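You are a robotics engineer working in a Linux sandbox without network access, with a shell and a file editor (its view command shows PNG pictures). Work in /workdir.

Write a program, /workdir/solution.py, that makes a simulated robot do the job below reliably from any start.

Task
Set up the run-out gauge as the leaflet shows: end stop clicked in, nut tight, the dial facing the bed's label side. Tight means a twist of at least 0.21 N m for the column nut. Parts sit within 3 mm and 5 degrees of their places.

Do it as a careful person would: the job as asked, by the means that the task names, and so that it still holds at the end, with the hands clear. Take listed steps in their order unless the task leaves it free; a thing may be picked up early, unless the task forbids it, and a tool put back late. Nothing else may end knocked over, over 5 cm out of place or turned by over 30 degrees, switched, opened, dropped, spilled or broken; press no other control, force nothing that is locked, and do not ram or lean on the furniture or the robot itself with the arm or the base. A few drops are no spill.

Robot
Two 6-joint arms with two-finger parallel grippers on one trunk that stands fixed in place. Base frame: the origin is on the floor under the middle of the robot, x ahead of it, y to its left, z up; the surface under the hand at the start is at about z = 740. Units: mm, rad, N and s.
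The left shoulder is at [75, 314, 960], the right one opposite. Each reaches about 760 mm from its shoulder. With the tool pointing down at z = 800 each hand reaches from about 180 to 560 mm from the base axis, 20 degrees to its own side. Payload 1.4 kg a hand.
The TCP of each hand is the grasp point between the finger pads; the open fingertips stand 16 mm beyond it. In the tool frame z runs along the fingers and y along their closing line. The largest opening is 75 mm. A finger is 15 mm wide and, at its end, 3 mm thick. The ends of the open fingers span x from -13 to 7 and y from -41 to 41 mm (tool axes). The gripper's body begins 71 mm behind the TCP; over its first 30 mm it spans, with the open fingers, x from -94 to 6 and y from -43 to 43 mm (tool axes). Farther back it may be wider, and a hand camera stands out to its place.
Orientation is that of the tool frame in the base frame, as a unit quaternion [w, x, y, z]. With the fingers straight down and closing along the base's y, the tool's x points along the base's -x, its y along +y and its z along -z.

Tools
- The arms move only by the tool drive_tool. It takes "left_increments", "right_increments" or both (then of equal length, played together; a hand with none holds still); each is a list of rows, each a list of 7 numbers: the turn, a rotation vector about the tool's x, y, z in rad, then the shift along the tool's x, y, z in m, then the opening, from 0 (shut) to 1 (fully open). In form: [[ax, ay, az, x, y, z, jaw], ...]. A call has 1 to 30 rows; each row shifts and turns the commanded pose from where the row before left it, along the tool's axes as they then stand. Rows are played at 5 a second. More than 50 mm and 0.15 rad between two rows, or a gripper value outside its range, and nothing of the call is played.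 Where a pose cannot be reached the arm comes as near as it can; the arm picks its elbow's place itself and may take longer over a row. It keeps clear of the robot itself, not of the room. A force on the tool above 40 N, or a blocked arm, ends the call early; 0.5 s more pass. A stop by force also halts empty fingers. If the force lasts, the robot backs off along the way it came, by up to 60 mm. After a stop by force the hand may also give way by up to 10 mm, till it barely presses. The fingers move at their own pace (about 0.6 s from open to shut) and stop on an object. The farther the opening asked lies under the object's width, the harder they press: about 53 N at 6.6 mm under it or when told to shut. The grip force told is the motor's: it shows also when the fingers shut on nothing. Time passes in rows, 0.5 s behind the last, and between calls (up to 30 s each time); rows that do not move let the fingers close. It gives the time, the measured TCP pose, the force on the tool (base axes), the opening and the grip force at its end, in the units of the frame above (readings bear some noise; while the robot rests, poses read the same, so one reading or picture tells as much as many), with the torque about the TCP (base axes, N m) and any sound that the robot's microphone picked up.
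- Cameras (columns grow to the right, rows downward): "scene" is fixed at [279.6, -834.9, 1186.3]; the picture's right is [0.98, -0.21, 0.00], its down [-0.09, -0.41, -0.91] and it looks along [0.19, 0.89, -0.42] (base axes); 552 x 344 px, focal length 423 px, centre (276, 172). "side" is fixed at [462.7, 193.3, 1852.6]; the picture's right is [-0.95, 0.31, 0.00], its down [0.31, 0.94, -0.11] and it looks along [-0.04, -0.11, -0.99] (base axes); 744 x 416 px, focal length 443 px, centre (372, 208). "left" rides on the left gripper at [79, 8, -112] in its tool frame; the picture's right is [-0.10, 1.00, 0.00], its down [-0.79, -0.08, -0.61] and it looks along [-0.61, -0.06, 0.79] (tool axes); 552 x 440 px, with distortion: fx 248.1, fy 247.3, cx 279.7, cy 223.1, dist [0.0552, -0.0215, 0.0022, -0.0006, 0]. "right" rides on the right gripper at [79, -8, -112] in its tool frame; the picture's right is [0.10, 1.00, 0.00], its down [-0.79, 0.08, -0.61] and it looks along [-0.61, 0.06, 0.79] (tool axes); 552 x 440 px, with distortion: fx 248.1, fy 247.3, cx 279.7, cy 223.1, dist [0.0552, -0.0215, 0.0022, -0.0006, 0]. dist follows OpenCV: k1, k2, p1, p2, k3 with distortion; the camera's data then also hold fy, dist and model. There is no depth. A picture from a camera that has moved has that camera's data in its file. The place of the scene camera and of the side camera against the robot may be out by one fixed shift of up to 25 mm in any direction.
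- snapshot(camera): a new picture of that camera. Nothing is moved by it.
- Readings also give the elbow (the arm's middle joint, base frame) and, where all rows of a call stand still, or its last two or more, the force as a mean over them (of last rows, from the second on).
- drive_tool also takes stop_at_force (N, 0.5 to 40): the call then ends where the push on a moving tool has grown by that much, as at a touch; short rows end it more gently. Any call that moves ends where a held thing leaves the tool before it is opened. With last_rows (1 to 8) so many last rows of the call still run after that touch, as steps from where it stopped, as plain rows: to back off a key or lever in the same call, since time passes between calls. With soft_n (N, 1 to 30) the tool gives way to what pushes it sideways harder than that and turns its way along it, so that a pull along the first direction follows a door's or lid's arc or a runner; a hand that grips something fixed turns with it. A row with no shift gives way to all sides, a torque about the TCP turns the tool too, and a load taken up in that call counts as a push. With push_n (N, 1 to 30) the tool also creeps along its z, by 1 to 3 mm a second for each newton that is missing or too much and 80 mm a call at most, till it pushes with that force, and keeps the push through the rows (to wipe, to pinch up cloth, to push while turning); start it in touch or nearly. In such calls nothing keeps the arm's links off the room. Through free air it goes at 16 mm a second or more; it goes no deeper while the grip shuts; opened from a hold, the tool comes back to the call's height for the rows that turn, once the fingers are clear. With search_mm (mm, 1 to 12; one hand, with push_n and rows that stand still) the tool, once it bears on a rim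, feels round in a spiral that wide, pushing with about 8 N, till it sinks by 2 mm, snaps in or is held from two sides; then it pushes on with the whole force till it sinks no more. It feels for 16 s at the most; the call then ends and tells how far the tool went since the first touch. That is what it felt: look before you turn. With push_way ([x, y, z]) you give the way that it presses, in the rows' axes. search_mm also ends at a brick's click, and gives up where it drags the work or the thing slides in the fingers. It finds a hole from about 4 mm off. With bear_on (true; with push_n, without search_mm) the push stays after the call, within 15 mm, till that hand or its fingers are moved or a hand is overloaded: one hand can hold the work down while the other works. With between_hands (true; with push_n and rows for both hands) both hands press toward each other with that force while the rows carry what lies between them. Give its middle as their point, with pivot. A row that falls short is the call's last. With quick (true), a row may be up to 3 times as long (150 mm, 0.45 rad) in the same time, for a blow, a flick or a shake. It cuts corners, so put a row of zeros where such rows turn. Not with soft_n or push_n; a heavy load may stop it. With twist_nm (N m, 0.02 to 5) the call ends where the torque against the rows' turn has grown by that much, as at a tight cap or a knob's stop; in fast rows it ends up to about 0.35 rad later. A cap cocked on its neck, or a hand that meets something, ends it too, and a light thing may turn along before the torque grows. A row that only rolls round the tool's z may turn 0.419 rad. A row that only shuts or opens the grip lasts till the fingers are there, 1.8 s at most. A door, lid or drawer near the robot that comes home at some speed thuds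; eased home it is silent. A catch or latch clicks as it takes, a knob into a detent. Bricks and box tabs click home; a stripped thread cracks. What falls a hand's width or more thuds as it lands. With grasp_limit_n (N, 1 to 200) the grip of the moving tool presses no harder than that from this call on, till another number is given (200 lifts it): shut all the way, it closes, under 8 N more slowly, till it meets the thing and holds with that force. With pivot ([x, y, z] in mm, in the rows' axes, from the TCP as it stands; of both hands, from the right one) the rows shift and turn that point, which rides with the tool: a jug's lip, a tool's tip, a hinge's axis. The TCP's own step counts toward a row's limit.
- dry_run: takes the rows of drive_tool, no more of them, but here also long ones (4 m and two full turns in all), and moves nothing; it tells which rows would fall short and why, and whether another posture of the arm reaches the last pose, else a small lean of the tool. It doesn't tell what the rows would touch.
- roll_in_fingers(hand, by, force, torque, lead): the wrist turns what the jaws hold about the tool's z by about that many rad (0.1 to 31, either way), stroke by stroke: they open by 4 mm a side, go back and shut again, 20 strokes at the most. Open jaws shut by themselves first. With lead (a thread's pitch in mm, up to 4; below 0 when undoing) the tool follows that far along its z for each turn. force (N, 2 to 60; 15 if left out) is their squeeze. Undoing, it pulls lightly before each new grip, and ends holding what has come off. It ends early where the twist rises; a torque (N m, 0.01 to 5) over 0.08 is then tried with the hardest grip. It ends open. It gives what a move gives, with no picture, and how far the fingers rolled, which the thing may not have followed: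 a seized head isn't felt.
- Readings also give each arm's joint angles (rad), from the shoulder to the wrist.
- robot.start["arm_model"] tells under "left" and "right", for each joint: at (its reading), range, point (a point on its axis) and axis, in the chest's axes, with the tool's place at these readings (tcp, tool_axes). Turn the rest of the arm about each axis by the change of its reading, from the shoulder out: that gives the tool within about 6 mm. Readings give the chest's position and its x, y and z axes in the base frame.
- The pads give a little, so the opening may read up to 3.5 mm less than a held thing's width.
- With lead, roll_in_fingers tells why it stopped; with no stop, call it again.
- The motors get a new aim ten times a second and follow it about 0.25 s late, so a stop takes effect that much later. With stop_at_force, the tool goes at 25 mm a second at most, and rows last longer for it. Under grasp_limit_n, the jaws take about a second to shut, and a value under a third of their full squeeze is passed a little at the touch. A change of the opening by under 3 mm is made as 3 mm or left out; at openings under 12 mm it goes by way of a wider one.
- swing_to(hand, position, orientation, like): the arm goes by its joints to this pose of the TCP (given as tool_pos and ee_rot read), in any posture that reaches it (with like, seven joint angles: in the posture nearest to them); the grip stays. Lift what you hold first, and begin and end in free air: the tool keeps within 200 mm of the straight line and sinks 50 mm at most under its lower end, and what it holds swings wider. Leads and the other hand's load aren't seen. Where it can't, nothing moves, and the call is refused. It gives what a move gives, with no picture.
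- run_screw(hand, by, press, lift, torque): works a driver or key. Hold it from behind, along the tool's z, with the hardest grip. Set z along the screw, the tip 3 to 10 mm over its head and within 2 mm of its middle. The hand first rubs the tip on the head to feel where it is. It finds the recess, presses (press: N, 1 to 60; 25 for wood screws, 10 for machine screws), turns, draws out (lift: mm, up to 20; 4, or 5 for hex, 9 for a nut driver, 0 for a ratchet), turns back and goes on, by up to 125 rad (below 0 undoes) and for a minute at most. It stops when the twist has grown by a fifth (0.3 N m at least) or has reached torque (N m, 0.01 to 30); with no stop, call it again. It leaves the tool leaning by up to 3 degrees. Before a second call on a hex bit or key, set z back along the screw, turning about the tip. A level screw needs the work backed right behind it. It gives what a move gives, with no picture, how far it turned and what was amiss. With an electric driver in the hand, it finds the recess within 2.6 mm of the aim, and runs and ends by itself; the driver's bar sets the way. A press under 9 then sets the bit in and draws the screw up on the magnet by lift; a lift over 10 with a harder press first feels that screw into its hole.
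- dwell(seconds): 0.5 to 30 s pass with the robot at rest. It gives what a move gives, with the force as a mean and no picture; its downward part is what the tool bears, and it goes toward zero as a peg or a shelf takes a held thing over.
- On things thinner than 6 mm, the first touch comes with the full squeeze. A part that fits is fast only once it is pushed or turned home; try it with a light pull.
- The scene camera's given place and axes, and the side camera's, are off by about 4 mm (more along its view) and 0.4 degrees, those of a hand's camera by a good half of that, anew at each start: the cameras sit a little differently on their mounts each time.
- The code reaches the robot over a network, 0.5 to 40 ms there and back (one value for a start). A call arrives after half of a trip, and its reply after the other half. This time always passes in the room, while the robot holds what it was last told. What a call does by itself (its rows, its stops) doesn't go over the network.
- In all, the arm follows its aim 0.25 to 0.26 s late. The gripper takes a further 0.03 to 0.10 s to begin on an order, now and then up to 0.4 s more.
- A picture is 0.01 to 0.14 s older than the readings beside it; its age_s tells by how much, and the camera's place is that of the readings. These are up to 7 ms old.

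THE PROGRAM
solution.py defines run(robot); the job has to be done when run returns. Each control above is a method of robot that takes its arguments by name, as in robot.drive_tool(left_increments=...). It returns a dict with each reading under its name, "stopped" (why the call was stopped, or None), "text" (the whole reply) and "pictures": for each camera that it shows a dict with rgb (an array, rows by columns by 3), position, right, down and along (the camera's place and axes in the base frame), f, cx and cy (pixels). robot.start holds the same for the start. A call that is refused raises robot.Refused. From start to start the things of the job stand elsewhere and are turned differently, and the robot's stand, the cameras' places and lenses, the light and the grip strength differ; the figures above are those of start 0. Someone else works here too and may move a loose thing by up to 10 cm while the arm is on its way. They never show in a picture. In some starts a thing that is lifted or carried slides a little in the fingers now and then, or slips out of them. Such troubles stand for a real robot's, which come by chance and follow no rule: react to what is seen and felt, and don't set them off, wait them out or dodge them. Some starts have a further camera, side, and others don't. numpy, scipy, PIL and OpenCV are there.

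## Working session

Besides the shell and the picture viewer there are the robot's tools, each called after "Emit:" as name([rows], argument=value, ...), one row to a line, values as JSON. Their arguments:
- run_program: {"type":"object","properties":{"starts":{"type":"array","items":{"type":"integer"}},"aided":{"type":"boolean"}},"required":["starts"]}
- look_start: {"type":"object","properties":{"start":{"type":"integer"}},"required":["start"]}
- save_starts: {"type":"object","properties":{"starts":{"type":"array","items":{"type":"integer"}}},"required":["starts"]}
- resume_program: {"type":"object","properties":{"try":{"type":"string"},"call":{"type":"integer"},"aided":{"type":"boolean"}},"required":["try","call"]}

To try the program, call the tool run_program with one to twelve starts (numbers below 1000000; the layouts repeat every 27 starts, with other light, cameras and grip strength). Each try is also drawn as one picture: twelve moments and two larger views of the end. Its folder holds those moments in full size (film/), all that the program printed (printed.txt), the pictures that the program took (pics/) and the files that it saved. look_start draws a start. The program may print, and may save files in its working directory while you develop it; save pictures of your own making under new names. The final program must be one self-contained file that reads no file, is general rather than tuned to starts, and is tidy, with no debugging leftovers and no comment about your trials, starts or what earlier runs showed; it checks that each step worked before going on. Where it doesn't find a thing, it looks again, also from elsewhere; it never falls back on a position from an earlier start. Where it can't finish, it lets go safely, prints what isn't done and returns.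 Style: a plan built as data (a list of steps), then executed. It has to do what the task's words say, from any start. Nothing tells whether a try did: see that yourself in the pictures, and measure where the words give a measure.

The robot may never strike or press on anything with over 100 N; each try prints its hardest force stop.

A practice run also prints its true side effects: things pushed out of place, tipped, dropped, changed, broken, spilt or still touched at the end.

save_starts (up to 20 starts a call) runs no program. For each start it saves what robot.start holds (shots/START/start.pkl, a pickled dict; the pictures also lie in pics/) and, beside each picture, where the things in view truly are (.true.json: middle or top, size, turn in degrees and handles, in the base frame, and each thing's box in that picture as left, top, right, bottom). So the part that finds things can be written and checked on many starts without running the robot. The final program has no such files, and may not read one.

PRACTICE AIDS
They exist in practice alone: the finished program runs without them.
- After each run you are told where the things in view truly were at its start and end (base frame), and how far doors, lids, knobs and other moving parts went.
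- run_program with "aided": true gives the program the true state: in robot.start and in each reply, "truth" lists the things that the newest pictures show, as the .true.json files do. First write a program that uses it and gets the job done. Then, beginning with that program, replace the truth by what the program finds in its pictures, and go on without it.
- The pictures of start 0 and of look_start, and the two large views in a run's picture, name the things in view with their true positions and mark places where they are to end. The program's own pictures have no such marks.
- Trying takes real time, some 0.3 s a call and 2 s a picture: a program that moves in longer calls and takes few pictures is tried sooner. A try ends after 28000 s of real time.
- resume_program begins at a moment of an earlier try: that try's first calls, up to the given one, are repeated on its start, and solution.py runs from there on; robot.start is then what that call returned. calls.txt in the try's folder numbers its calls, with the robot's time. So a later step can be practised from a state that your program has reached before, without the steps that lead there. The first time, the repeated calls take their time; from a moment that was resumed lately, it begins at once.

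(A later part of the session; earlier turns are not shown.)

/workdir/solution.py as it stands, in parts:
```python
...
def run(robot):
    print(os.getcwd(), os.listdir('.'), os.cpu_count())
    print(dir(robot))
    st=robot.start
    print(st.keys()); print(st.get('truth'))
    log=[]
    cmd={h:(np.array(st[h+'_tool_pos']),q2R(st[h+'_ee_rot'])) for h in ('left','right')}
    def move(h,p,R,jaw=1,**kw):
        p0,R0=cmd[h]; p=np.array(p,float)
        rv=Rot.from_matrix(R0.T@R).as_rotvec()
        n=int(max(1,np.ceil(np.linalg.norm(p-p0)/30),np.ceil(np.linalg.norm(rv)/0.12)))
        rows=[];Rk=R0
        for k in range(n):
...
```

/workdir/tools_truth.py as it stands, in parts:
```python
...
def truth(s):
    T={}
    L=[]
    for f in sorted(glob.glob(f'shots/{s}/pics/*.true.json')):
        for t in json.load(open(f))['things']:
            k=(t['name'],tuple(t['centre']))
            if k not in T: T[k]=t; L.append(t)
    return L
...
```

Emit:
run_program(starts=[0], aided=true)

```text
start 0: the program crashed; ended at 1 s after 2 calls; force stops 0; side effects: none; picture: runs/004_start0/film.png
truly, at the start (base frame, mm): gauge bed middle [497.0, 118.0, 763.0], turned 91.0 degrees; roller stand middle [622.0, 320.0, 760.0], turned -115.0 degrees; roller stand middle [556.0, 424.0, 760.0], turned 101.0 degrees; steel roller middle [372.0, 329.0, 775.0], turned -92.0 degrees; steel roller middle [418.0, 328.0, 775.0], turned -92.0 degrees; steel roller middle [464.0, 326.0, 775.0], turned -92.0 degrees; steel roller middle [510.0, 324.0, 775.0], turned -92.0 degrees; square column middle [660.0, -135.0, 808.0], turned -96.0 degrees; test bar middle [355.0, 86.0, 764.0], turned -76.0 degrees; dial arm middle [453.0, -106.0, 747.0], turned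 96.0 degrees; small dial indicator middle [526.0, -355.0, 749.0], turned 144.0 degrees; brass end stop middle [666.0, -73.0, 805.0], turned -96.0 degrees; column nut middle [465.0, -266.0, 747.0], turned 81.0 degrees; nylon bar rest middle [355.0, 86.0, 753.0], turned -76.0 degrees; nylon roller holder middle [441.0, 327.0, 760.0], turned -92.0 degrees; nylon gauge holder middle [660.0, -135.0, 761.0], turned -96.0 degrees
truly, at the end (base frame, mm): gauge bed middle [497.0, 118.0, 763.0], turned 91.0 degrees; roller stand middle [622.0, 320.0, 760.0], turned -115.0 degrees; roller stand middle [556.0, 424.0, 760.0], turned 101.0 degrees; steel roller middle [372.0, 329.0, 775.0], turned -92.0 degrees; steel roller middle [418.0, 328.0, 775.0], turned -92.0 degrees; steel roller middle [464.0, 326.0, 775.0], turned -92.0 degrees; steel roller middle [510.0, 324.0, 775.0], turned -92.0 degrees; square column middle [660.0, -135.0, 808.0], turned -96.0 degrees; test bar middle [355.0, 86.0, 764.0], turned -76.0 degrees; dial arm middle [453.0, -106.0, 747.0], turned 96.0 degrees; small dial indicator middle [526.0, -355.0, 749.0], turned 144.0 degrees; brass end stop middle [666.0, -73.0, 805.0], turned -96.0 degrees; column nut middle [465.0, -266.0, 747.0], turned 81.0 degrees; nylon bar rest middle [355.0, 86.0, 753.0], turned -76.0 degrees; nylon roller holder middle [441.0, 327.0, 760.0], turned -92.0 degrees; nylon gauge holder middle [660.0, -135.0, 761.0], turned -96.0 degrees
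 747.0], 'size': [28.0, 28.0, 14.0], 'yaw': 81.0, 'tilt': 0, 'foot_top_z': [740.0, 754.0]}, {'name': 'nylon bar rest', 'centre': [355.0, 86.0, 753.0], 'size': [156.0, 44.0, 26.0], 'yaw': -76.0, 'tilt': 0, 'foot_top_z': [740.0, 766.0]}, {'name': 'nylon roller holder', 'centre': [441.0, 327.0, 760.0], 'size': [60.0, 184.0, 41.0], 'yaw': -92.0, 'tilt': 0, 'foot_top_z': [740.0, 781.0]}, {'name': 'nylon gauge holder', 'centre': [660.0, -135.0, 761.0], 'size': [168.0, 56.0, 42.0], 'yaw': -96.0, 'tilt': 0, 'foot_top_z': [740.0, 782.0]}]
move right [ 330.  -95. 1000.] err [-1.6 -0.5  0.1] [ 0.11 -0.34  0.11] None [-2.6, -0.4, -2.1] [] real 0.37 sim 1.0
time: 1.0
left_tool_pos: [229.5, 500.4, 990.2]
left_ee_rot: [-0.001, -0.002, 1.0, 0.009]
left_contact_force: [0.1, -0.4, 0.2]
left_torque: [0.01, 0.01, -0.03]
left_grip_width: 75.1
left_finger_force: 0.1
left_joint angles: [-0.747, 0.07, 0.0, 1.714, 1.347, 1.585, -0.742]
left_elbow: [87.9, 325.9, 1223.0]
right_tool_pos: [328.4, -95.5, 1000.1]
right_ee_rot: [0.003, -0.001, 1.0, 0.001]
right_contact_force: [-2.6, -0.4, -2.1]
right_torque: [0.03, -0.02, -0.01]
right_grip_width: 75.1
right_finger_force: 0.1
right_joint angles: [0.581, 0.4, 0.0, 1.262, 1.475, 1.573, 0.579]
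right_elbow: [163.0, -233.1, 1203.1]
right joints allow a turn about the tool's z of: [1.396, -2.793]
chest position: [0.0, 0.0, 960.0]
chest axes: [[1.0, 0.0, 0.0], [0.0, 1.0, 0.0], [0.0, 0.0, 1.0]]
dict_keys(['stopped', 'text', 'time', 'left_tool_pos', 'left_ee_rot', 'left_contact_force', 'left_torque', 'left_grip_width', 'left_finger_force', 'left_joint angles', 'left_elbow', 'right_tool_pos', 'right_ee_rot', 'right_contact_force', 'right_torque', 'right_grip_width', 'right_finger_force', 'right_joint angles', 'right_elbow', "right joints allow a turn about the tool's z of", 'chest position', 'chest axes', 'truth', 'pictures'])
Traceback (most recent call last):
  File "solution.py", line 32, in run
    r=snap('right'); print(r['text']); print(r.keys()); print(r.get('truth'))
  File "solution.py", line 30, in snap
    t=time.time(); r=robot.snapshot(camera=c); log.append(r); print('snap',time.time()-t,r['time']); return r
                                                                                         ~^^^^^^^^
KeyError: 'time'
```

```bash
cd /workdir; sed -i "s/print('snap',time.time()-t,r\['time'\])/print('snap',time.time()-t,list(r.keys()))/; s/print(st.keys()); print(st.get('truth'))//; s/; print(r.get('truth'))//; s/print(r\['text'\]); print(r.keys())$/print(r['text'])/" solution.py; head -c 1500 runs/004_start0/printed.txt; ls -R runs/004_start0; cat runs/004_start0/calls.txt
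```

```text
/workdir/runs/004_start0 ['.link', 'solution.py', 'printed.txt', 'pics'] 2
['Refused', '__class__', '__copy__', '__deepcopy__', '__delattr__', '__dict__', '__dir__', '__doc__', '__eq__', '__firstlineno__', '__format__', '__ge__', '__getattr__', '__getattribute__', '__getstate__', '__gt__', '__hash__', '__init__', '__init_subclass__', '__le__', '__lt__', '__module__', '__ne__', '__new__', '__reduce__', '__reduce_ex__', '__repr__', '__setattr__', '__sizeof__', '__static_attributes__', '__str__', '__subclasshook__', '__weakref__', '_answer', '_n', 'start']
dict_keys(['stopped', 'text', 'time', 'left_tool_pos', 'left_ee_rot', 'left_contact_force', 'left_torque', 'left_grip_width', 'left_finger_force', 'left_joint angles', 'left_elbow', 'right_tool_pos', 'right_ee_rot', 'right_contact_force', 'right_torque', 'right_grip_width', 'right_finger_force', 'right_joint angles', 'right_elbow', 'chest position', 'chest axes', 'truth', 'pictures', 'arm_model'])
[{'name': 'gauge bed', 'centre': [497.0, 118.0, 763.0], 'size': [290.0, 124.0, 46.0], 'yaw': 91.0, 'tilt': 0, 'foot_top_z': [740.0, 786.0]}, {'name': 'roller stand', 'centre': [622.0, 320.0, 760.0], 'size': [27.0, 58.0, 41.0], 'yaw': -115.0, 'tilt': 0, 'foot_top_z': [740.0, 781.0]}, {'name': 'roller stand', 'centre': [556.0, 424.0, 760.0], 'size': [27.0, 58.0, 41.0], 'yaw': 101.0, 'tilt': 0, 'foot_top_z': [740.0, 781.0]}, {'name': 'steel roller', 'centre': [372.0, 329.0, 775.0], 'size': [40.0, 32.0, 32.0], 'yaw': -92.0, 'tilt': 0, 'fruns/004_start0:
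calls.txt
film
film.png
pics
printed.txt
solution.py

runs/004_start0/film:
00_0s.png
01_0s.png
02_0s.png
03_0s.png
04_0s.png
05_0s.png
06_1s.png
07_1s.png
08_1s.png
09_1s.png
10_1s.png
11_1s.png

runs/004_start0/pics:
000_left.json
000_left.png
000_right.json
000_right.png
000_scene.json
000_scene.png
000_side.json
000_side.png
002_right.json
002_right.png
1 1.0 s drive_tool
2 1.0 s snapshot
```

Emit:
run_program(starts=[0], aided=true)

```text
start 0: the program ran to its end; ended at 17 s after 23 calls; force stops 0; side effects: none; picture: runs/005_start0/film.png
truly, at the start (base frame, mm): gauge bed middle [497.0, 118.0, 763.0], turned 91.0 degrees; roller stand middle [622.0, 320.0, 760.0], turned -115.0 degrees; roller stand middle [556.0, 424.0, 760.0], turned 101.0 degrees; steel roller middle [372.0, 329.0, 775.0], turned -92.0 degrees; steel roller middle [418.0, 328.0, 775.0], turned -92.0 degrees; steel roller middle [464.0, 326.0, 775.0], turned -92.0 degrees; steel roller middle [510.0, 324.0, 775.0], turned -92.0 degrees; square column middle [660.0, -135.0, 808.0], turned -96.0 degrees; test bar middle [355.0, 86.0, 764.0], turned -76.0 degrees; dial arm middle [453.0, -106.0, 747.0], turned 96.0 degrees; small dial indicator middle [526.0, -355.0, 749.0], turned 144.0 degrees; brass end stop middle [666.0, -73.0, 805.0], turned -96.0 degrees; column nut middle [465.0, -266.0, 747.0], turned 81.0 degrees; nylon bar rest middle [355.0, 86.0, 753.0], turned -76.0 degrees; nylon roller holder middle [441.0, 327.0, 760.0], turned -92.0 degrees; nylon gauge holder middle [660.0, -135.0, 761.0], turned -96.0 degrees
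truly, at the end (base frame, mm): gauge bed middle [497.0, 118.0, 763.0], turned 91.0 degrees; roller stand middle [622.0, 320.0, 760.0], turned -115.0 degrees; roller stand middle [556.0, 424.0, 760.0], turned 101.0 degrees; steel roller middle [372.0, 329.0, 775.0], turned -92.0 degrees; steel roller middle [418.0, 328.0, 775.0], turned -92.0 degrees; steel roller middle [464.0, 326.0, 775.0], turned -92.0 degrees; steel roller middle [510.0, 324.0, 775.0], turned -92.0 degrees; square column middle [660.0, -135.0, 808.0], turned -96.0 degrees; test bar middle [355.0, 86.0, 764.0], turned -76.0 degrees; dial arm middle [453.0, -106.0, 747.0], turned 96.0 degrees; small dial indicator middle [526.0, -355.0, 749.0], turned 144.0 degrees; brass end stop middle [666.0, -73.0, 805.0], turned -96.0 degrees; column nut middle [465.0, -266.0, 747.0], turned 81.0 degrees; nylon roller holder middle [441.0, 327.0, 760.0], turned -92.0 degrees; nylon bar rest middle [355.0, 86.0, 753.0], turned -76.0 degrees; long spacer middle [433.0, -492.0, 751.0], turned -89.0 degrees
pose from here)', 'left hand would fall short': 'row 1 (row 1: joint 4 at its end (1 is at the shoulder); short by 195.0 mm and 0.0 rad; no clear posture reaches the last pose from here)', 'truth': [{'name': 'gauge bed', 'centre': [497.0, 118.0, 763.0], 'size': [290.0, 124.0, 46.0], 'yaw': 91.0, 'tilt': 0, 'foot_top_z': [740.0, 786.0]}, {'name': 'roller stand', 'centre': [622.0, 320.0, 760.0], 'size': [27.0, 58.0, 41.0], 'yaw': -115.0, 'tilt': 0, 'foot_top_z': [740.0, 781.0]}, {'name': 'roller stand', 'centre': [556.0, 424.0, 760.0], 'size': [27.0, 58.0, 41.0], 'yaw': 101.0, 'tilt': 0, 'foot_top_z': [740.0, 781.0]}, {'name': 'steel roller', 'centre': [372.0, 329.0, 775.0], 'size': [40.0, 32.0, 32.0], 'yaw': -92.0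, 'tilt': 0, 'foot_top_z': [759.0, 791.0]}, {'name': 'steel roller', 'centre': [418.0, 328.0, 775.0], 'size': [40.0, 32.0, 32.0], 'yaw': -92.0, 'tilt': 0, 'foot_top_z': [759.0, 791.0]}, {'name': 'steel roller', 'centre': [464.0, 326.0, 775.0], 'size': [40.0, 32.0, 32.0], 'yaw': -92.0, 'tilt': 0, 'foot_top_z': [759.0, 791.0]}, {'name': 'steel roller', 'centre': [510.0, 324.0, 775.0], 'size': [40.0, 32.0, 32.0], 'yaw': -92.0, 'tilt': 0, 'foot_top_z': [759.0, 791.0]}, {'name': 'square column', 'centre': [660.0, -135.0, 808.0], 'size': [19.0, 19.0, 106.0], 'yaw': -96.0, 'tilt': 0, 'foot_top_z': [755.0, 861.0]}, {'name': 'test bar', 'centre': [355.0, 86.0, 764.0], 'size': [240.0, 9.0, 9.0], 'yaw': -76.0, 'tilt': 0, 'foot_top_z': [760.0, 769.0]}, {'name': 'dial arm', 'centre': [453.0, -106.0, 747.0], 'size': [26.0, 86.0, 14.0], 'yaw': 96.0, 'tilt': 0, 'foot_top_z': [740.0, 754.0]}, {'name': 'small dial indicator', 'centre': [526.0, -355.0, 749.0], 'size': [55.0, 18.0, 99.0], 'yaw': 144.0, 'tilt': 90, 'foot_top_z': [740.0, 758.0]}, {'name': 'brass end stop', 'centre': [666.0, -73.0, 805.0], 'size': [15.0, 15.0, 70.0], 'yaw': -96.0, 'tilt': 0, 'foot_top_z': [770.0, 840.0]}, {'name': 'column nut', 'centre': [465.0, -266.0, 747.0], 'size': [28.0, 28.0, 14.0], 'yaw': 81.0, 'tilt': 0, 'foot_top_z': [740.0, 754.0]}, {'name': 'nylon roller holder', 'centre': [441.0, 327.0, 760.0], 'size': [60.0, 184.0, 41.0], 'yaw': -92.0, 'tilt': 0, 'foot_top_z': [740.0, 781.0]}, {'name': 'nylon bar rest', 'centre': [355.0, 86.0, 753.0], 'size': [156.0, 44.0, 26.0], 'yaw': -76.0, 'tilt': 0, 'foot_top_z': [740.0, 766.0]}, {'name': 'long spacer', 'centre': [433.0, -492.0, 751.0], 'size': [16.0, 16.0, 22.0], 'yaw': -89.0, 'tilt': 0, 'foot_top_z': [740.0, 762.0]}], 'pictures': {}}
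```

```bash
cd /workdir; grep -E "^(move|snap|\[)" runs/005_start0/printed.txt | cut -c1-260; tail -1 runs/005_start0/printed.txt | cut -c1-400; ls runs/005_start0 runs/005_start0/pics; python3 -c "
import cv2,glob,numpy as np
fs=sorted(glob.glob('runs/005_start0/pics/0*_left.png'))[1:]
ims=[cv2.imread(f) for f in fs]
while len(ims)%3: ims.append(ims[0]*0)
cv2.imwrite('v/t.png',np.vstack([np.hstack(ims[i:i+3]) for i in range(0,len(ims),3)]))"
```

```text
['Refused', '__class__', '__copy__', '__deepcopy__', '__delattr__', '__dict__', '__dir__', '__doc__', '__eq__', '__firstlineno__', '__format__', '__ge__', '__getattr__', '__getattribute__', '__getstate__', '__gt__', '__hash__', '__init__', '__init_subclass__',
move right [ 330.  -95. 1000.] err [-1.6 -0.5  0.1] [ 0.11 -0.34  0.11] None [-2.6, -0.4, -2.1] [] real 0.39 sim 1.0
snap 0.376800537109375 ['stopped', 'text', 'taken', 'truth', 'pictures']
move right [ 330. -300. 1000.] err [ 0.  -2.  -2.3] [-0.46  0.34  0.  ] None [2.6, 1.1, 1.2] [] real 0.71 sim 2.9
move left [ 400.  300. 1000.] err [ 0.8  1.4 -0.3] [ 0.   -0.11 -0.11] None [-5.3, -0.2, -3.0] [] real 0.94 sim 5.5
snap 0.41118502616882324 ['stopped', 'text', 'taken', 'truth', 'pictures']
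move left [ 600.  250. 1020.] err [-163.1   42.6  -16.9] [ 0.03 11.79 -0.23] None [-0.6, 0.5, -1.7] [] real 0.39 sim 6.4
snap 0.2955944538116455 ['stopped', 'text', 'taken', 'truth', 'pictures']
move left [660. 300. 960.] err [-178.2   40.5  -28.9] [ 0.36 12.25 -0.07] None [-2.3, -0.1, -0.9] [] real 0.5 sim 7.8
snap 0.3041362762451172 ['stopped', 'text', 'taken', 'truth', 'pictures']
move left [660. 200. 960.] err [-176.3   40.   -26.9] [-0.18 11.56 -0.37] None [-6.5, 1.1, -1.5] [] real 0.56 sim 9.3
snap 0.3058795928955078 ['stopped', 'text', 'taken', 'truth', 'pictures']
move left [660. 100. 960.] err [-177.    40.8  -28.9] [-0.08 11.91 -0.24] None [-7.2, 2.8, -2.5] [] real 0.51 sim 10.7
snap 0.34839415550231934 ['stopped', 'text', 'taken', 'truth', 'pictures']
move left [630. 100. 880.] err [-192.1   42.   -25. ] [-0.2  12.36 -0.26] None [4.2, -1.5, 0.7] [] real 0.4 sim 11.8
snap 0.3107297420501709 ['stopped', 'text', 'taken', 'truth', 'pictures']
move left [630. 200. 880.] err [-192.1   42.2  -23.9] [ 0.34 12.14  0.04] None [0.6, -1.2, 1.4] [] real 0.49 sim 13.2
snap 0.31110453605651855 ['stopped', 'text', 'taken', 'truth', 'pictures']
move left [630. 300. 880.] err [-194.1   41.1  -22.6] [ 0.34 12.25  0.04] None [-0.8, 0.0, 0.0] [] real 0.5 sim 14.6
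snap 0.32085084915161133 ['stopped', 'text', 'taken', 'truth', 'pictures']
[435.8, 341.4, 857.5] [0.025, -0.001, 1.0, 0.003] 15.4
[435.8, 341.4, 857.5] [0.025, -0.001, 1.0, 0.003] 16.1
[435.8, 341.4, 857.5] [0.025, -0.001, 1.0, 0.003] 16.8
{'stopped': None, 'text': 'left hand would fall short: row 1 (row 1: joint 4 at its end (1 is at the shoulder); short by 195.0 mm and 0.0 rad; no clear posture reaches the last pose from here)', 'left hand would fall short': 'row 1 (row 1: joint 4 at its end (1 is at the shoulder); short by 195.0 mm and 0.0 rad; no clear posture reaches the last pose from here)', 'truth': [{'name': 'gauge bed', 'c
runs/005_start0:
calls.txt
film
film.png
log.pkl
pics
printed.txt
solution.py

runs/005_start0/pics:
000_left.json
000_left.png
000_right.json
000_right.png
000_scene.json
000_scene.png
000_side.json
000_side.png
002_right.json
002_right.png
006_left.json
006_left.png
008_left.json
008_left.png
010_left.json
010_left.png
012_left.json
012_left.png
015_left.json
015_left.png
017_left.json
017_left.png
019_left.json
019_left.png
021_left.json
021_left.png
```

View /workdir/v/t.png

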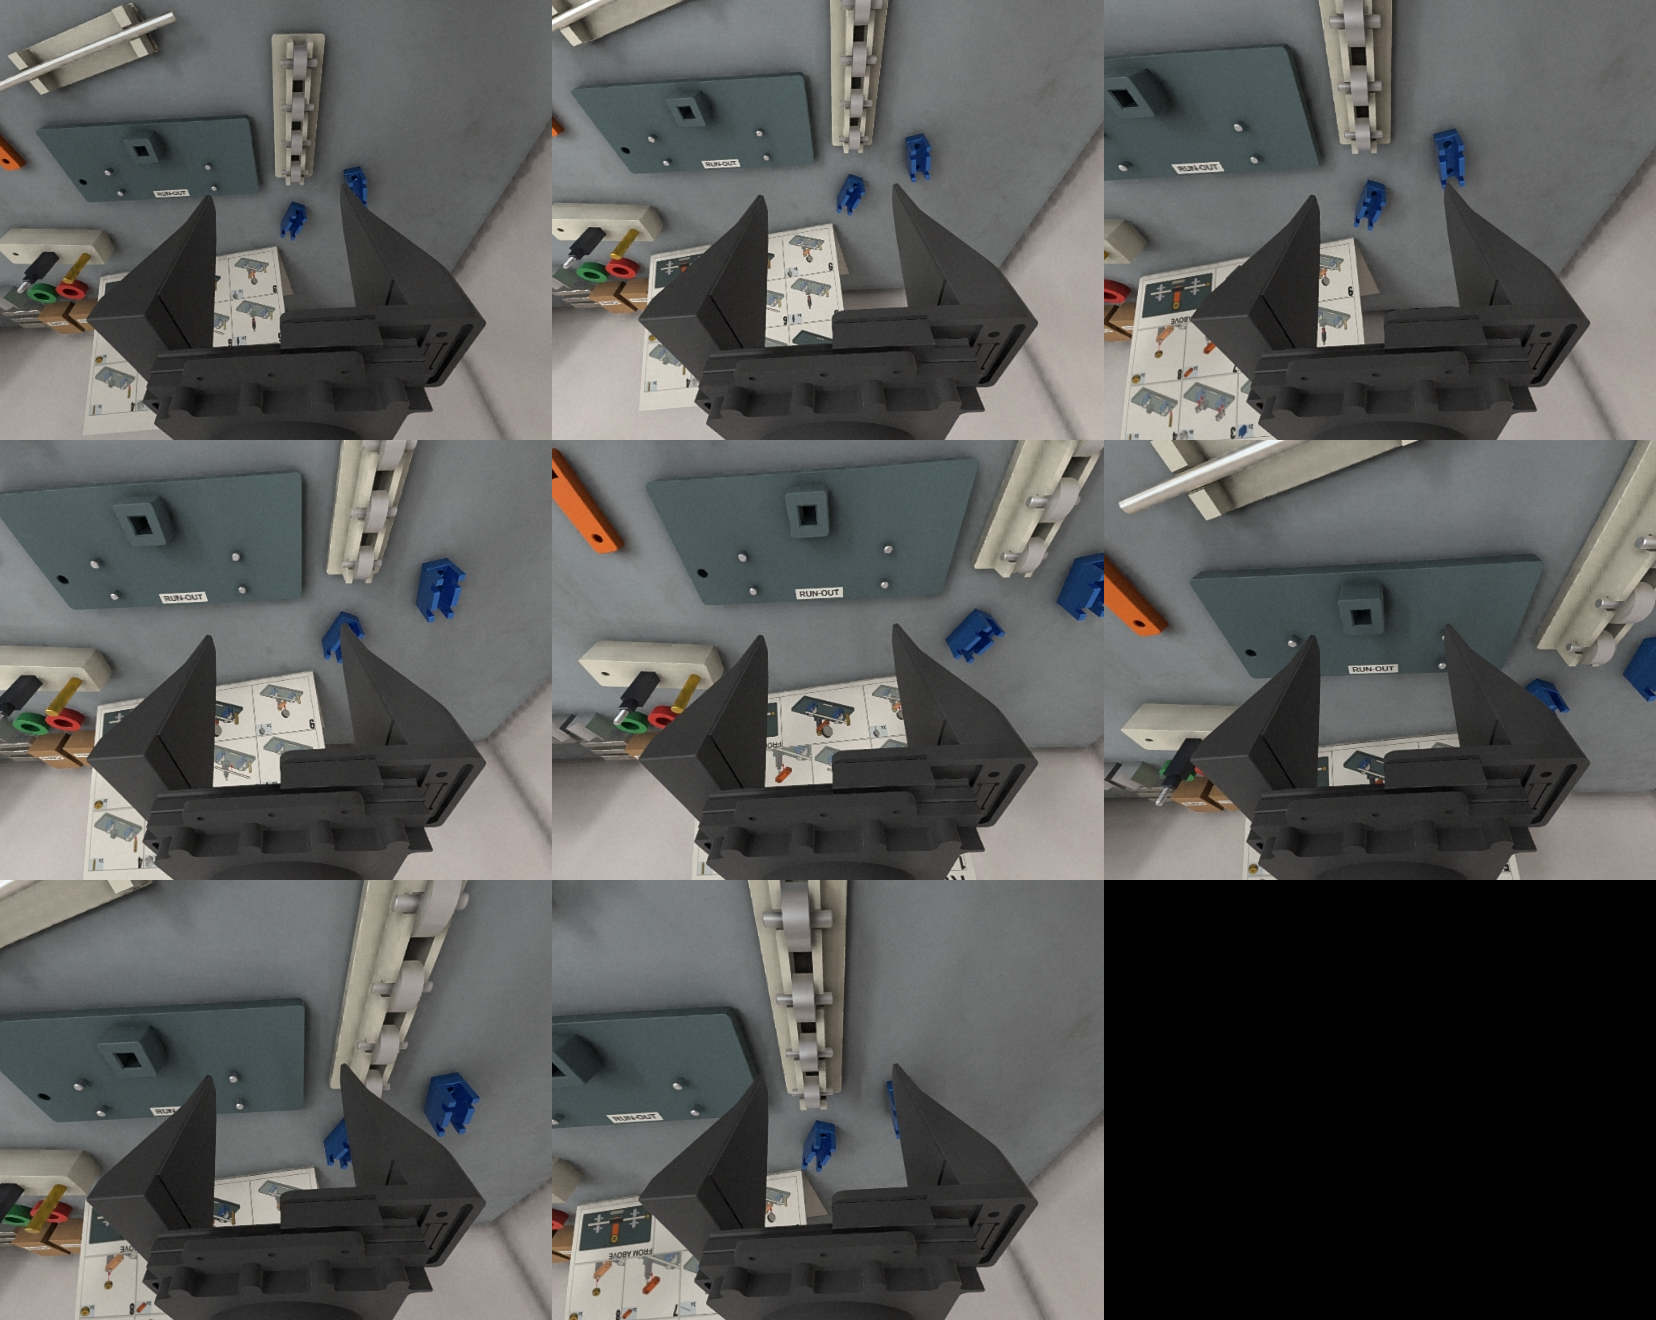

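```bash
cd /workdir
python3 - <<'E'
import pickle,numpy as np
from scipy.spatial.transform import Rotation as Rot
np.set_printoptions(precision=2,suppress=True,linewidth=200)
# bring the arm model to a canonical zero pose
for s in [0,1,2,5]:
  d=pickle.load(open(f'shots/{s}/start.pkl','rb'))
  for h in ('left','right'):
    m=d['arm_model'][h]; idx=[0,1,3,4,5,6]
    P=np.array(m['point'])[idx]; A=np.array(m['axis'])[idx]; A/=np.linalg.norm(A,axis=1)[:,None]; q=np.array(m['at'])[idx]
    tcp=np.array(m['tcp']); T=np.array(m['tool_axes']).T
    q0=np.array([0,0,np.pi/2,np.pi/2,np.pi/2,0])
    for j in range(6):
        R=Rot.from_rotvec(A[j]*(q0[j]-q[j])).as_matrix()
        P[j+1:]=(P[j+1:]-P[j])@R.T+P[j]; A[j+1:]=A[j+1:]@R.T; tcp=R@(tcp-P[j])+P[j]; T=R@T
    print(s,h,P.tolist() if 0 else P.ravel(),tcp); 
    if s==0: print(A.ravel(),T.ravel())
E
```

```text
0 left [ 60.   300.   -40.9   80.03 300.     0.    80.01 300.01 264.04 325.   299.99 324.02 364.5  300.07 250.01 325.05 300.02 214.72] [281.05 299.95  83.7 ]
[ 0.  0. -1. -0.  1.  0. -0.  1.  0. -0.  1.  0.  1.  0.  0. -0.  0.  1.] [-1. -0.  0.  0.  1. -0. -0. -0. -1.]
0 right [  60.   -300.    -40.9    80.02 -300.03    0.     80.   -300.01  263.95  325.05 -299.95  324.02  364.53 -300.    250.    325.03 -299.97  214.72] [ 281.   -300.04   83.66]
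[ 0.  0.  1. -0.  1.  0. -0.  1.  0. -0.  1.  0. -1. -0.  0. -0.  0. -1.] [-1. -0. -0. -0.  1.  0.  0.  0. -1.]
1 left [ 60.   300.   -40.9   79.96 299.96  -0.    79.98 299.96 263.98 324.97 299.93 323.99 364.55 300.   249.94 324.96 299.96 214.69] [281.02 300.01  83.7 ]
1 right [  60.   -300.    -40.9    79.96 -299.95    0.     80.02 -300.03  264.02  324.98 -299.96  323.98  364.47 -300.04  250.08  325.01 -300.05  214.68] [ 280.99 -299.99   83.72]
2 left [ 60.   300.   -40.9   80.   300.01   0.    80.   300.02 264.03 325.02 299.95 324.03 364.45 300.01 250.05 324.93 299.99 214.72] [280.94 299.99  83.76]
2 right [  60.   -300.    -40.9    80.   -299.94    0.     80.05 -299.98  264.02  324.98 -300.    323.97  364.5  -300.    249.91  325.06 -300.05  214.67] [ 280.96 -300.04   83.66]
5 left [ 60.   300.   -40.9   79.99 300.    -0.    80.02 300.02 263.97 325.05 300.   323.96 364.52 300.06 249.99 325.   299.95 214.66] [280.98 300.03  83.69]
5 right [  60.   -300.    -40.9    79.94 -299.98    0.     79.97 -299.98  264.06  325.01 -299.97  324.05  364.47 -300.01  250.07  324.98 -300.01  214.75] [ 280.97 -299.97   83.68]
```

```bash
cd /workdir; mkdir -p dev; cat > dev/kin.py <<'E'
import numpy as np
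from scipy.spatial.transform import Rotation as Rot
np.set_printoptions(precision=2,suppress=True,linewidth=200)
def q2R(q): return Rot.from_quat([q[1],q[2],q[3],q[0]]).as_matrix()
def R2q(R):
    q=Rot.from_matrix(R).as_quat(); return [float(q[3]),float(q[0]),float(q[1]),float(q[2])]
DOWN=np.diag([-1.,1,-1])
def Rx(a): c,s=np.cos(a),np.sin(a); return np.array([[1,0,0],[0,c,-s],[0,s,c]])
def Ry(a): c,s=np.cos(a),np.sin(a); return np.array([[c,0,s],[0,1,0],[-s,0,c]])
def Rz(a): c,s=np.cos(a),np.sin(a); return np.array([[c,-s,0],[s,c,0],[0,0,1]])
D=np.pi/180
def T(R=None,p=(0,0,0)):
    M=np.eye(4); M[:3,3]=p
    if R is not None: M[:3,:3]=R
    return M
SG={'left':-1,'right':1}
BASE={'left':np.array([60,300,960.]),'right':np.array([60,-300,960.])}
LO=np.array([-2.583,-1.536,0.035,-1.536,0.035,-2.059]); HI=np.array([3.019,2.059,3.054,1.536,3.107,2.059])
def frames(h,q):
    s=SG[h]; H=np.pi/2
    F=[T(Rz(s*q[0]),BASE[h])]
    F.append(F[-1]@T(Ry(q[1]),(20,0,0)))
    F.append(F[-1]@T(Ry(q[2]-H),(0,0,264)))
    F.append(F[-1]@T(Ry(q[3]-H),(245,0,60)))
    F.append(F[-1]@T(Rx(-s*(q[4]-H)),(0,0,-74)))
    F.append(F[-1]@T(Rz(-s*q[5]),(0,0,0)))
    F.append(F[-1]@T(DOWN,(-44,0,-166.3)))
    return F
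def fk(h,q): return frames(h,q)[-1]
def ik(h,M):
    s=SG[h]; H=np.pi/2
    w=(M@[-44,0,-166.3,1])[:3]-BASE[h]
    a=np.arctan2(w[1],w[0]); E=Rz(-a)@M[:3,:3]@DOWN
    b=np.arcsin(np.clip(-E[1,2],-1,1)); th=np.arctan2(E[0,2],E[2,2]); c=np.arctan2(E[1,0],E[1,1])
    r=np.hypot(w[0],w[1])-20+74*np.sin(th); z=w[2]+74*np.cos(th)
    L1,L2=264,np.hypot(245,60); d=np.hypot(r,z)
    k=(d*d-L1*L1-L2*L2)/(2*L1*L2)
    if abs(k)>1: return None
    e=np.arccos(k); q2=np.arctan2(r,z)-np.arctan2(L2*np.sin(e),L1+L2*np.cos(e)); q3=e+np.arctan2(60,245)
    return np.array([s*a,q2,q3,th-q2-(q3-H)+H,H-s*b,-s*c])
def margin(h,M):
    q=ik(h,M)
    if q is None: return -1
    lo=LO.copy(); lo[2]=0.24
    return min((q-lo).min(),(HI-q).min())
def tool(az,tilt,p):
    """closing axis level; az = heading of the lean, tilt from vertical (deg)"""
    return T(Rz(az*D)@Ry(-tilt*D)@DOWN,p)
def joints(r,h): return np.array(r[h+'_joint angles'])[[0,1,3,4,5,6]]
def pose(r,h): return T(q2R(r[h+'_ee_rot']),r[h+'_tool_pos'])
CAM={'left':np.array([79,8,-112.]),'right':np.array([79,-8,-112.])}
E
python3 - <<'E'
import sys; sys.path.insert(0,'dev')
from kin import *
import pickle
for s in [0,1,2,5]:
  d=pickle.load(open(f'shots/{s}/start.pkl','rb'))
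  for h in ('left','right'):
    q=joints(d,h); M=fk(h,q); P=pose(d,h); c=d['pictures'][h]
    C=T(np.array([c['right'],c['down'],c['along']]).T,c['position'])
    X=np.linalg.inv(P)@C
    print(M[:3,3]-P[:3,3],Rot.from_matrix(M[:3,:3].T@P[:3,:3]).as_rotvec()/D, np.abs(ik(h,M)-q).max(), X[:3,3], np.round(X[:3,:3].T.ravel(),3).tolist(), c['fy'],c['cx'],c['cy'],c['dist'].tolist())
for z in (760,800,860,900):
  for tilt in (0,10,20,30,40,50,60):
    ok=[r for r in range(100,800,5) if margin('left',tool(0,tilt,[60+r,300,z]))>0.0]
    ok2=[r for r in range(100,800,5) if margin('left',tool(0,tilt,[60+r,300,z]))>0.25]
    print(z,tilt,ok[0],ok[-1],ok2[-1] if ok2 else None,end=' | ')
  print()
E
```

```text
[-0.2   0.39 -0.24] [-0.02  0.01  0.06] 4.440892098500626e-16 [  78.4     7.54 -112.23] [-0.096, 0.995, 0.0, -0.787, -0.076, -0.612, -0.609, -0.059, 0.791] 247.3 279.7 223.1 [0.0552, -0.0215, 0.0022, -0.0006, 0.0]
[ 0.27  0.06 -0.  ] [ 0.05 -0.01 -0.06] 4.440892098500626e-16 [  79.71   -7.95 -111.11] [0.096, 0.995, -0.001, -0.788, 0.075, -0.611, -0.608, 0.06, 0.791] 247.3 279.7 223.1 [0.0552, -0.0215, 0.0022, -0.0006, 0.0]
[-0.56  0.    0.07] [ 0.06 -0.04  0.  ] 2.498001805406602e-16 [  78.55    7.3  -112.43] [-0.1, 0.995, -0.001, -0.787, -0.08, -0.611, -0.608, -0.06, 0.791] 247.3 279.7 223.1 [0.0552, -0.0215, 0.0022, -0.0006, 0.0]
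[-0.05  0.   -0.43] [-0.   -0.02 -0.  ] 2.220446049250313e-16 [  79.67   -7.98 -110.94] [0.095, 0.996, -0.001, -0.787, 0.074, -0.612, -0.609, 0.059, 0.791] 247.3 279.7 223.1 [0.0552, -0.0215, 0.0022, -0.0006, 0.0]
[-0.08  0.08 -0.28] [-0.04 -0.07  0.  ] 4.440892098500626e-16 [  78.05    7.46 -112.53] [-0.098, 0.995, 0.002, -0.787, -0.076, -0.613, -0.61, -0.061, 0.79] 247.3 279.7 223.1 [0.0552, -0.0215, 0.0022, -0.0006, 0.0]
[-0.01  0.17 -0.08] [-0.03 -0.07  0.11] 4.440892098500626e-16 [  79.55   -7.81 -111.36] [0.099, 0.995, 0.002, -0.787, 0.08, -0.612, -0.609, 0.059, 0.791] 247.3 279.7 223.1 [0.0552, -0.0215, 0.0022, -0.0006, 0.0]
[-0.39 -0.27 -0.02] [ 0.01 -0.09  0.  ] 6.661338147750939e-16 [  78.08    7.1  -112.43] [-0.098, 0.995, -0.002, -0.786, -0.078, -0.613, -0.61, -0.059, 0.79] 247.3 279.7 223.1 [0.0552, -0.0215, 0.0022, -0.0006, 0.0]
[-0.22  0.03  0.31] [ 0.08 -0.02  0.  ] 8.881784197001252e-16 [  79.72   -8.05 -111.21] [0.096, 0.995, -0.002, -0.786, 0.075, -0.614, -0.611, 0.06, 0.79] 247.3 279.7 223.1 [0.0552, -0.0215, 0.0022, -0.0006, 0.0]
760 0 100 490 485 | 760 10 100 530 525 | 760 20 140 575 570 | 760 30 185 615 610 | 760 40 225 655 650 | 760 50 260 690 685 | 760 60 315 720 715 | 
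800 0 100 485 475 | 800 10 100 525 520 | 800 20 100 570 565 | 800 30 155 610 605 | 800 40 210 650 650 | 800 50 260 690 685 | 800 60 295 720 715 | 
860 0 100 470 440 | 860 10 100 510 505 | 860 20 100 555 550 | 860 30 100 600 595 | 860 40 110 640 640 | 860 50 155 680 680 | 860 60 270 715 715 | 
900 0 100 450 405 | 900 10 100 500 480 | 900 20 100 540 540 | 900 30 100 585 585 | 900 40 100 630 625 | 900 50 135 675 670 | 900 60 180 710 705 | 
```

```bash
cd /workdir; cat > dev/harness.py <<'E'
import pickle, time
class Dev:
    def __init__(s,robot):
        s.robot=robot; s.r=robot.start; s.log=[]; s.jaw={'left':1.,'right':1.}
    def q(s,h): return joints(s.r,h)
    def pose(s,h): return pose(s.r,h)
    def play(s,h,poses,jaw=None,start=None,**kw):
        if jaw is not None: s.jaw[h]=jaw
        M=s.pose(h) if start is None else start; rows=[]
        for N in poses:
            d=np.linalg.inv(M)@N; M=N
            rows.append([float(x) for x in (*Rot.from_matrix(d[:3,:3]).as_rotvec(),*(d[:3,3]/1000),s.jaw[h])])
        for i in range(0,len(rows),30):
            s.r=s.robot.drive_tool(**{h+'_increments':rows[i:i+30]},**kw)
            if s.r['stopped']: print('STOP',s.r['stopped']); break
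        return s.r
    def line(s,h,M,step=35,jaw=None,n=None,**kw):
        A=s.pose(h); rv=Rot.from_matrix(A[:3,:3].T@M[:3,:3]).as_rotvec(); d=M[:3,3]-A[:3,3]
        n=n or int(max(1,np.ceil(np.linalg.norm(d)/step),np.ceil(np.linalg.norm(rv)/0.13)))
        return s.play(h,[T(A[:3,:3]@Rot.from_rotvec(rv*k/n).as_matrix(),A[:3,3]+d*k/n) for k in range(1,n+1)],jaw,**kw)
    def swing(s,h,M,jaw=None):
        a=ik(h,s.pose(h)); b=ik(h,M)
        if a is None: a=s.q(h)
        if margin(h,M)<0.02: print('unreachable',M[:3,3]); return None
        for n in range(1,200):
            P=[fk(h,a+(b-a)*k/n) for k in range(n+1)]
            if all(np.linalg.norm(A[:3,3]-B[:3,3])<42 and Rot.from_matrix(A[:3,:3].T@B[:3,:3]).magnitude()<0.14 for A,B in zip(P,P[1:])): break
        return s.play(h,P[1:],jaw)
    def err(s,h,M):
        A=s.pose(h); return np.r_[A[:3,3]-M[:3,3],Rot.from_matrix(A[:3,:3]@M[:3,:3].T).as_rotvec()/D]
    def snap(s,c,tag=''):
        p=s.robot.snapshot(camera=c)
        s.log.append(dict(cam=c,pic=p['pictures'][c],r={k:v for k,v in s.r.items() if k not in('pictures','text','truth','arm_model')},tag=tag,truth=p.get('truth')))
        return p['pictures'][c]
    def save(s): pickle.dump(s.log,open('log.pkl','wb'))
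def look_pose(target,az,tilt,dist,up=22):
    """tool pose whose camera sees target 'up' degrees off the tool's z"""
    R=Rz(az*D)@Ry(-tilt*D)@DOWN
    return T(R,np.array(target,float)-R@(np.array([79,0,-112.])+dist*np.array([-np.sin(up*D),0,np.cos(up*D)])))
E
cat > dev/e1.py <<'E'
def run(robot):
    d=Dev(robot)
    d.swing('right',tool(-20,0,[300,-400,960]))
    A,B,C=np.array([710,293,750.]),np.array([785,-121,752.]),np.array([855,318,1014.])
    d.swing('left',tool(0,30,[450,300,1020]))
    for v in (0.8,0.5,0.2):
        for u in ((0.13,0.38,0.62,0.87) if v!=0.5 else (0.87,0.62,0.38,0.13)):
            t=A+(B-A)*u+(C-A)*v
            h='left'
            for tilt in (35,40,45,50,55,60,65,70):
                M=look_pose(t,-10 if u<0.5 else -25,tilt,200,18)
                if margin(h,M)>0.05: break
            else: print('no',u,v); continue
            d.swing(h,M); print(u,v,tilt,d.err(h,M)); d.snap(h,'leaf')
    d.save()
E
cat dev/kin.py dev/harness.py dev/e1.py > solution.py
```

```text
(no output)
```

Emit:
run_program(starts=[0])

```text
start 0: the program ran to its end; ended at 14 s after 14 calls; force stops 0; side effects: none; picture: runs/006_start0/film.png
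truly, at the start (base frame, mm): gauge bed middle [497.0, 118.0, 763.0], turned 91.0 degrees; roller stand middle [622.0, 320.0, 760.0], turned -115.0 degrees; roller stand middle [556.0, 424.0, 760.0], turned 101.0 degrees; steel roller middle [372.0, 329.0, 775.0], turned -92.0 degrees; steel roller middle [418.0, 328.0, 775.0], turned -92.0 degrees; steel roller middle [464.0, 326.0, 775.0], turned -92.0 degrees; steel roller middle [510.0, 324.0, 775.0], turned -92.0 degrees; square column middle [660.0, -135.0, 808.0], turned -96.0 degrees; test bar middle [355.0, 86.0, 764.0], turned -76.0 degrees; dial arm middle [453.0, -106.0, 747.0], turned 96.0 degrees; small dial indicator middle [526.0, -355.0, 749.0], turned 144.0 degrees; brass end stop middle [666.0, -73.0, 805.0], turned -96.0 degrees; column nut middle [465.0, -266.0, 747.0], turned 81.0 degrees; nylon bar rest middle [355.0, 86.0, 753.0], turned -76.0 degrees; nylon roller holder middle [441.0, 327.0, 760.0], turned -92.0 degrees; nylon gauge holder middle [660.0, -135.0, 761.0], turned -96.0 degrees
truly, at the end (base frame, mm): gauge bed middle [497.0, 118.0, 763.0], turned 91.0 degrees; roller stand middle [622.0, 320.0, 760.0], turned -115.0 degrees; roller stand middle [556.0, 424.0, 760.0], turned 101.0 degrees; steel roller middle [372.0, 329.0, 775.0], turned -92.0 degrees; steel roller middle [418.0, 328.0, 775.0], turned -92.0 degrees; steel roller middle [464.0, 326.0, 775.0], turned -92.0 degrees; steel roller middle [510.0, 324.0, 775.0], turned -92.0 degrees; square column middle [660.0, -135.0, 808.0], turned -96.0 degrees; test bar middle [355.0, 86.0, 764.0], turned -76.0 degrees; dial arm middle [453.0, -106.0, 747.0], turned 96.0 degrees; small dial indicator middle [526.0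, -355.0, 749.0], turned 144.0 degrees; brass end stop middle [666.0, -73.0, 805.0], turned -96.0 degrees; column nut middle [465.0, -266.0, 747.0], turned 81.0 degrees; leaflet middle [840.0, 96.0, 873.0], turned -80.0 degrees; nylon gauge holder middle [660.0, -135.0, 761.0], turned -96.0 degrees; long spacer middle [433.0, -492.0, 751.0], turned -89.0 degrees
0.13 0.8 70 [ 2.04  1.78  4.13  0.1  -0.39  0.01]
no 0.38 0.8
no 0.62 0.8
no 0.87 0.8
no 0.87 0.5
no 0.62 0.5
0.38 0.5 65 [-0.35  0.17 -4.4   0.17  0.41 -0.25]
0.13 0.5 55 [ 0.53  0.41  5.79 -0.11 -1.16  0.81]
0.13 0.2 45 [-1.86 -0.57 -2.32 -0.27  0.55 -0.32]
0.38 0.2 50 [-1.38  1.14  1.89  0.1   0.21 -0.22]
0.62 0.2 60 [ 0.99  0.69  1.06 -0.18 -0.12  0.78]
no 0.87 0.2
```

```bash
cd /workdir; python3 -c "
import cv2,glob,numpy as np
fs=sorted(glob.glob('runs/006_start0/pics/0*_left.png'))[1:]
ims=[cv2.resize(cv2.imread(f)[:260][::-1,::-1],None,fx=1.8,fy=1.8,interpolation=cv2.INTER_CUBIC) for f in fs]
cv2.imwrite('v/t.png',np.vstack([np.hstack(ims[i:i+2]) for i in range(0,len(ims),2)]))"
```

```text
(no output)
```

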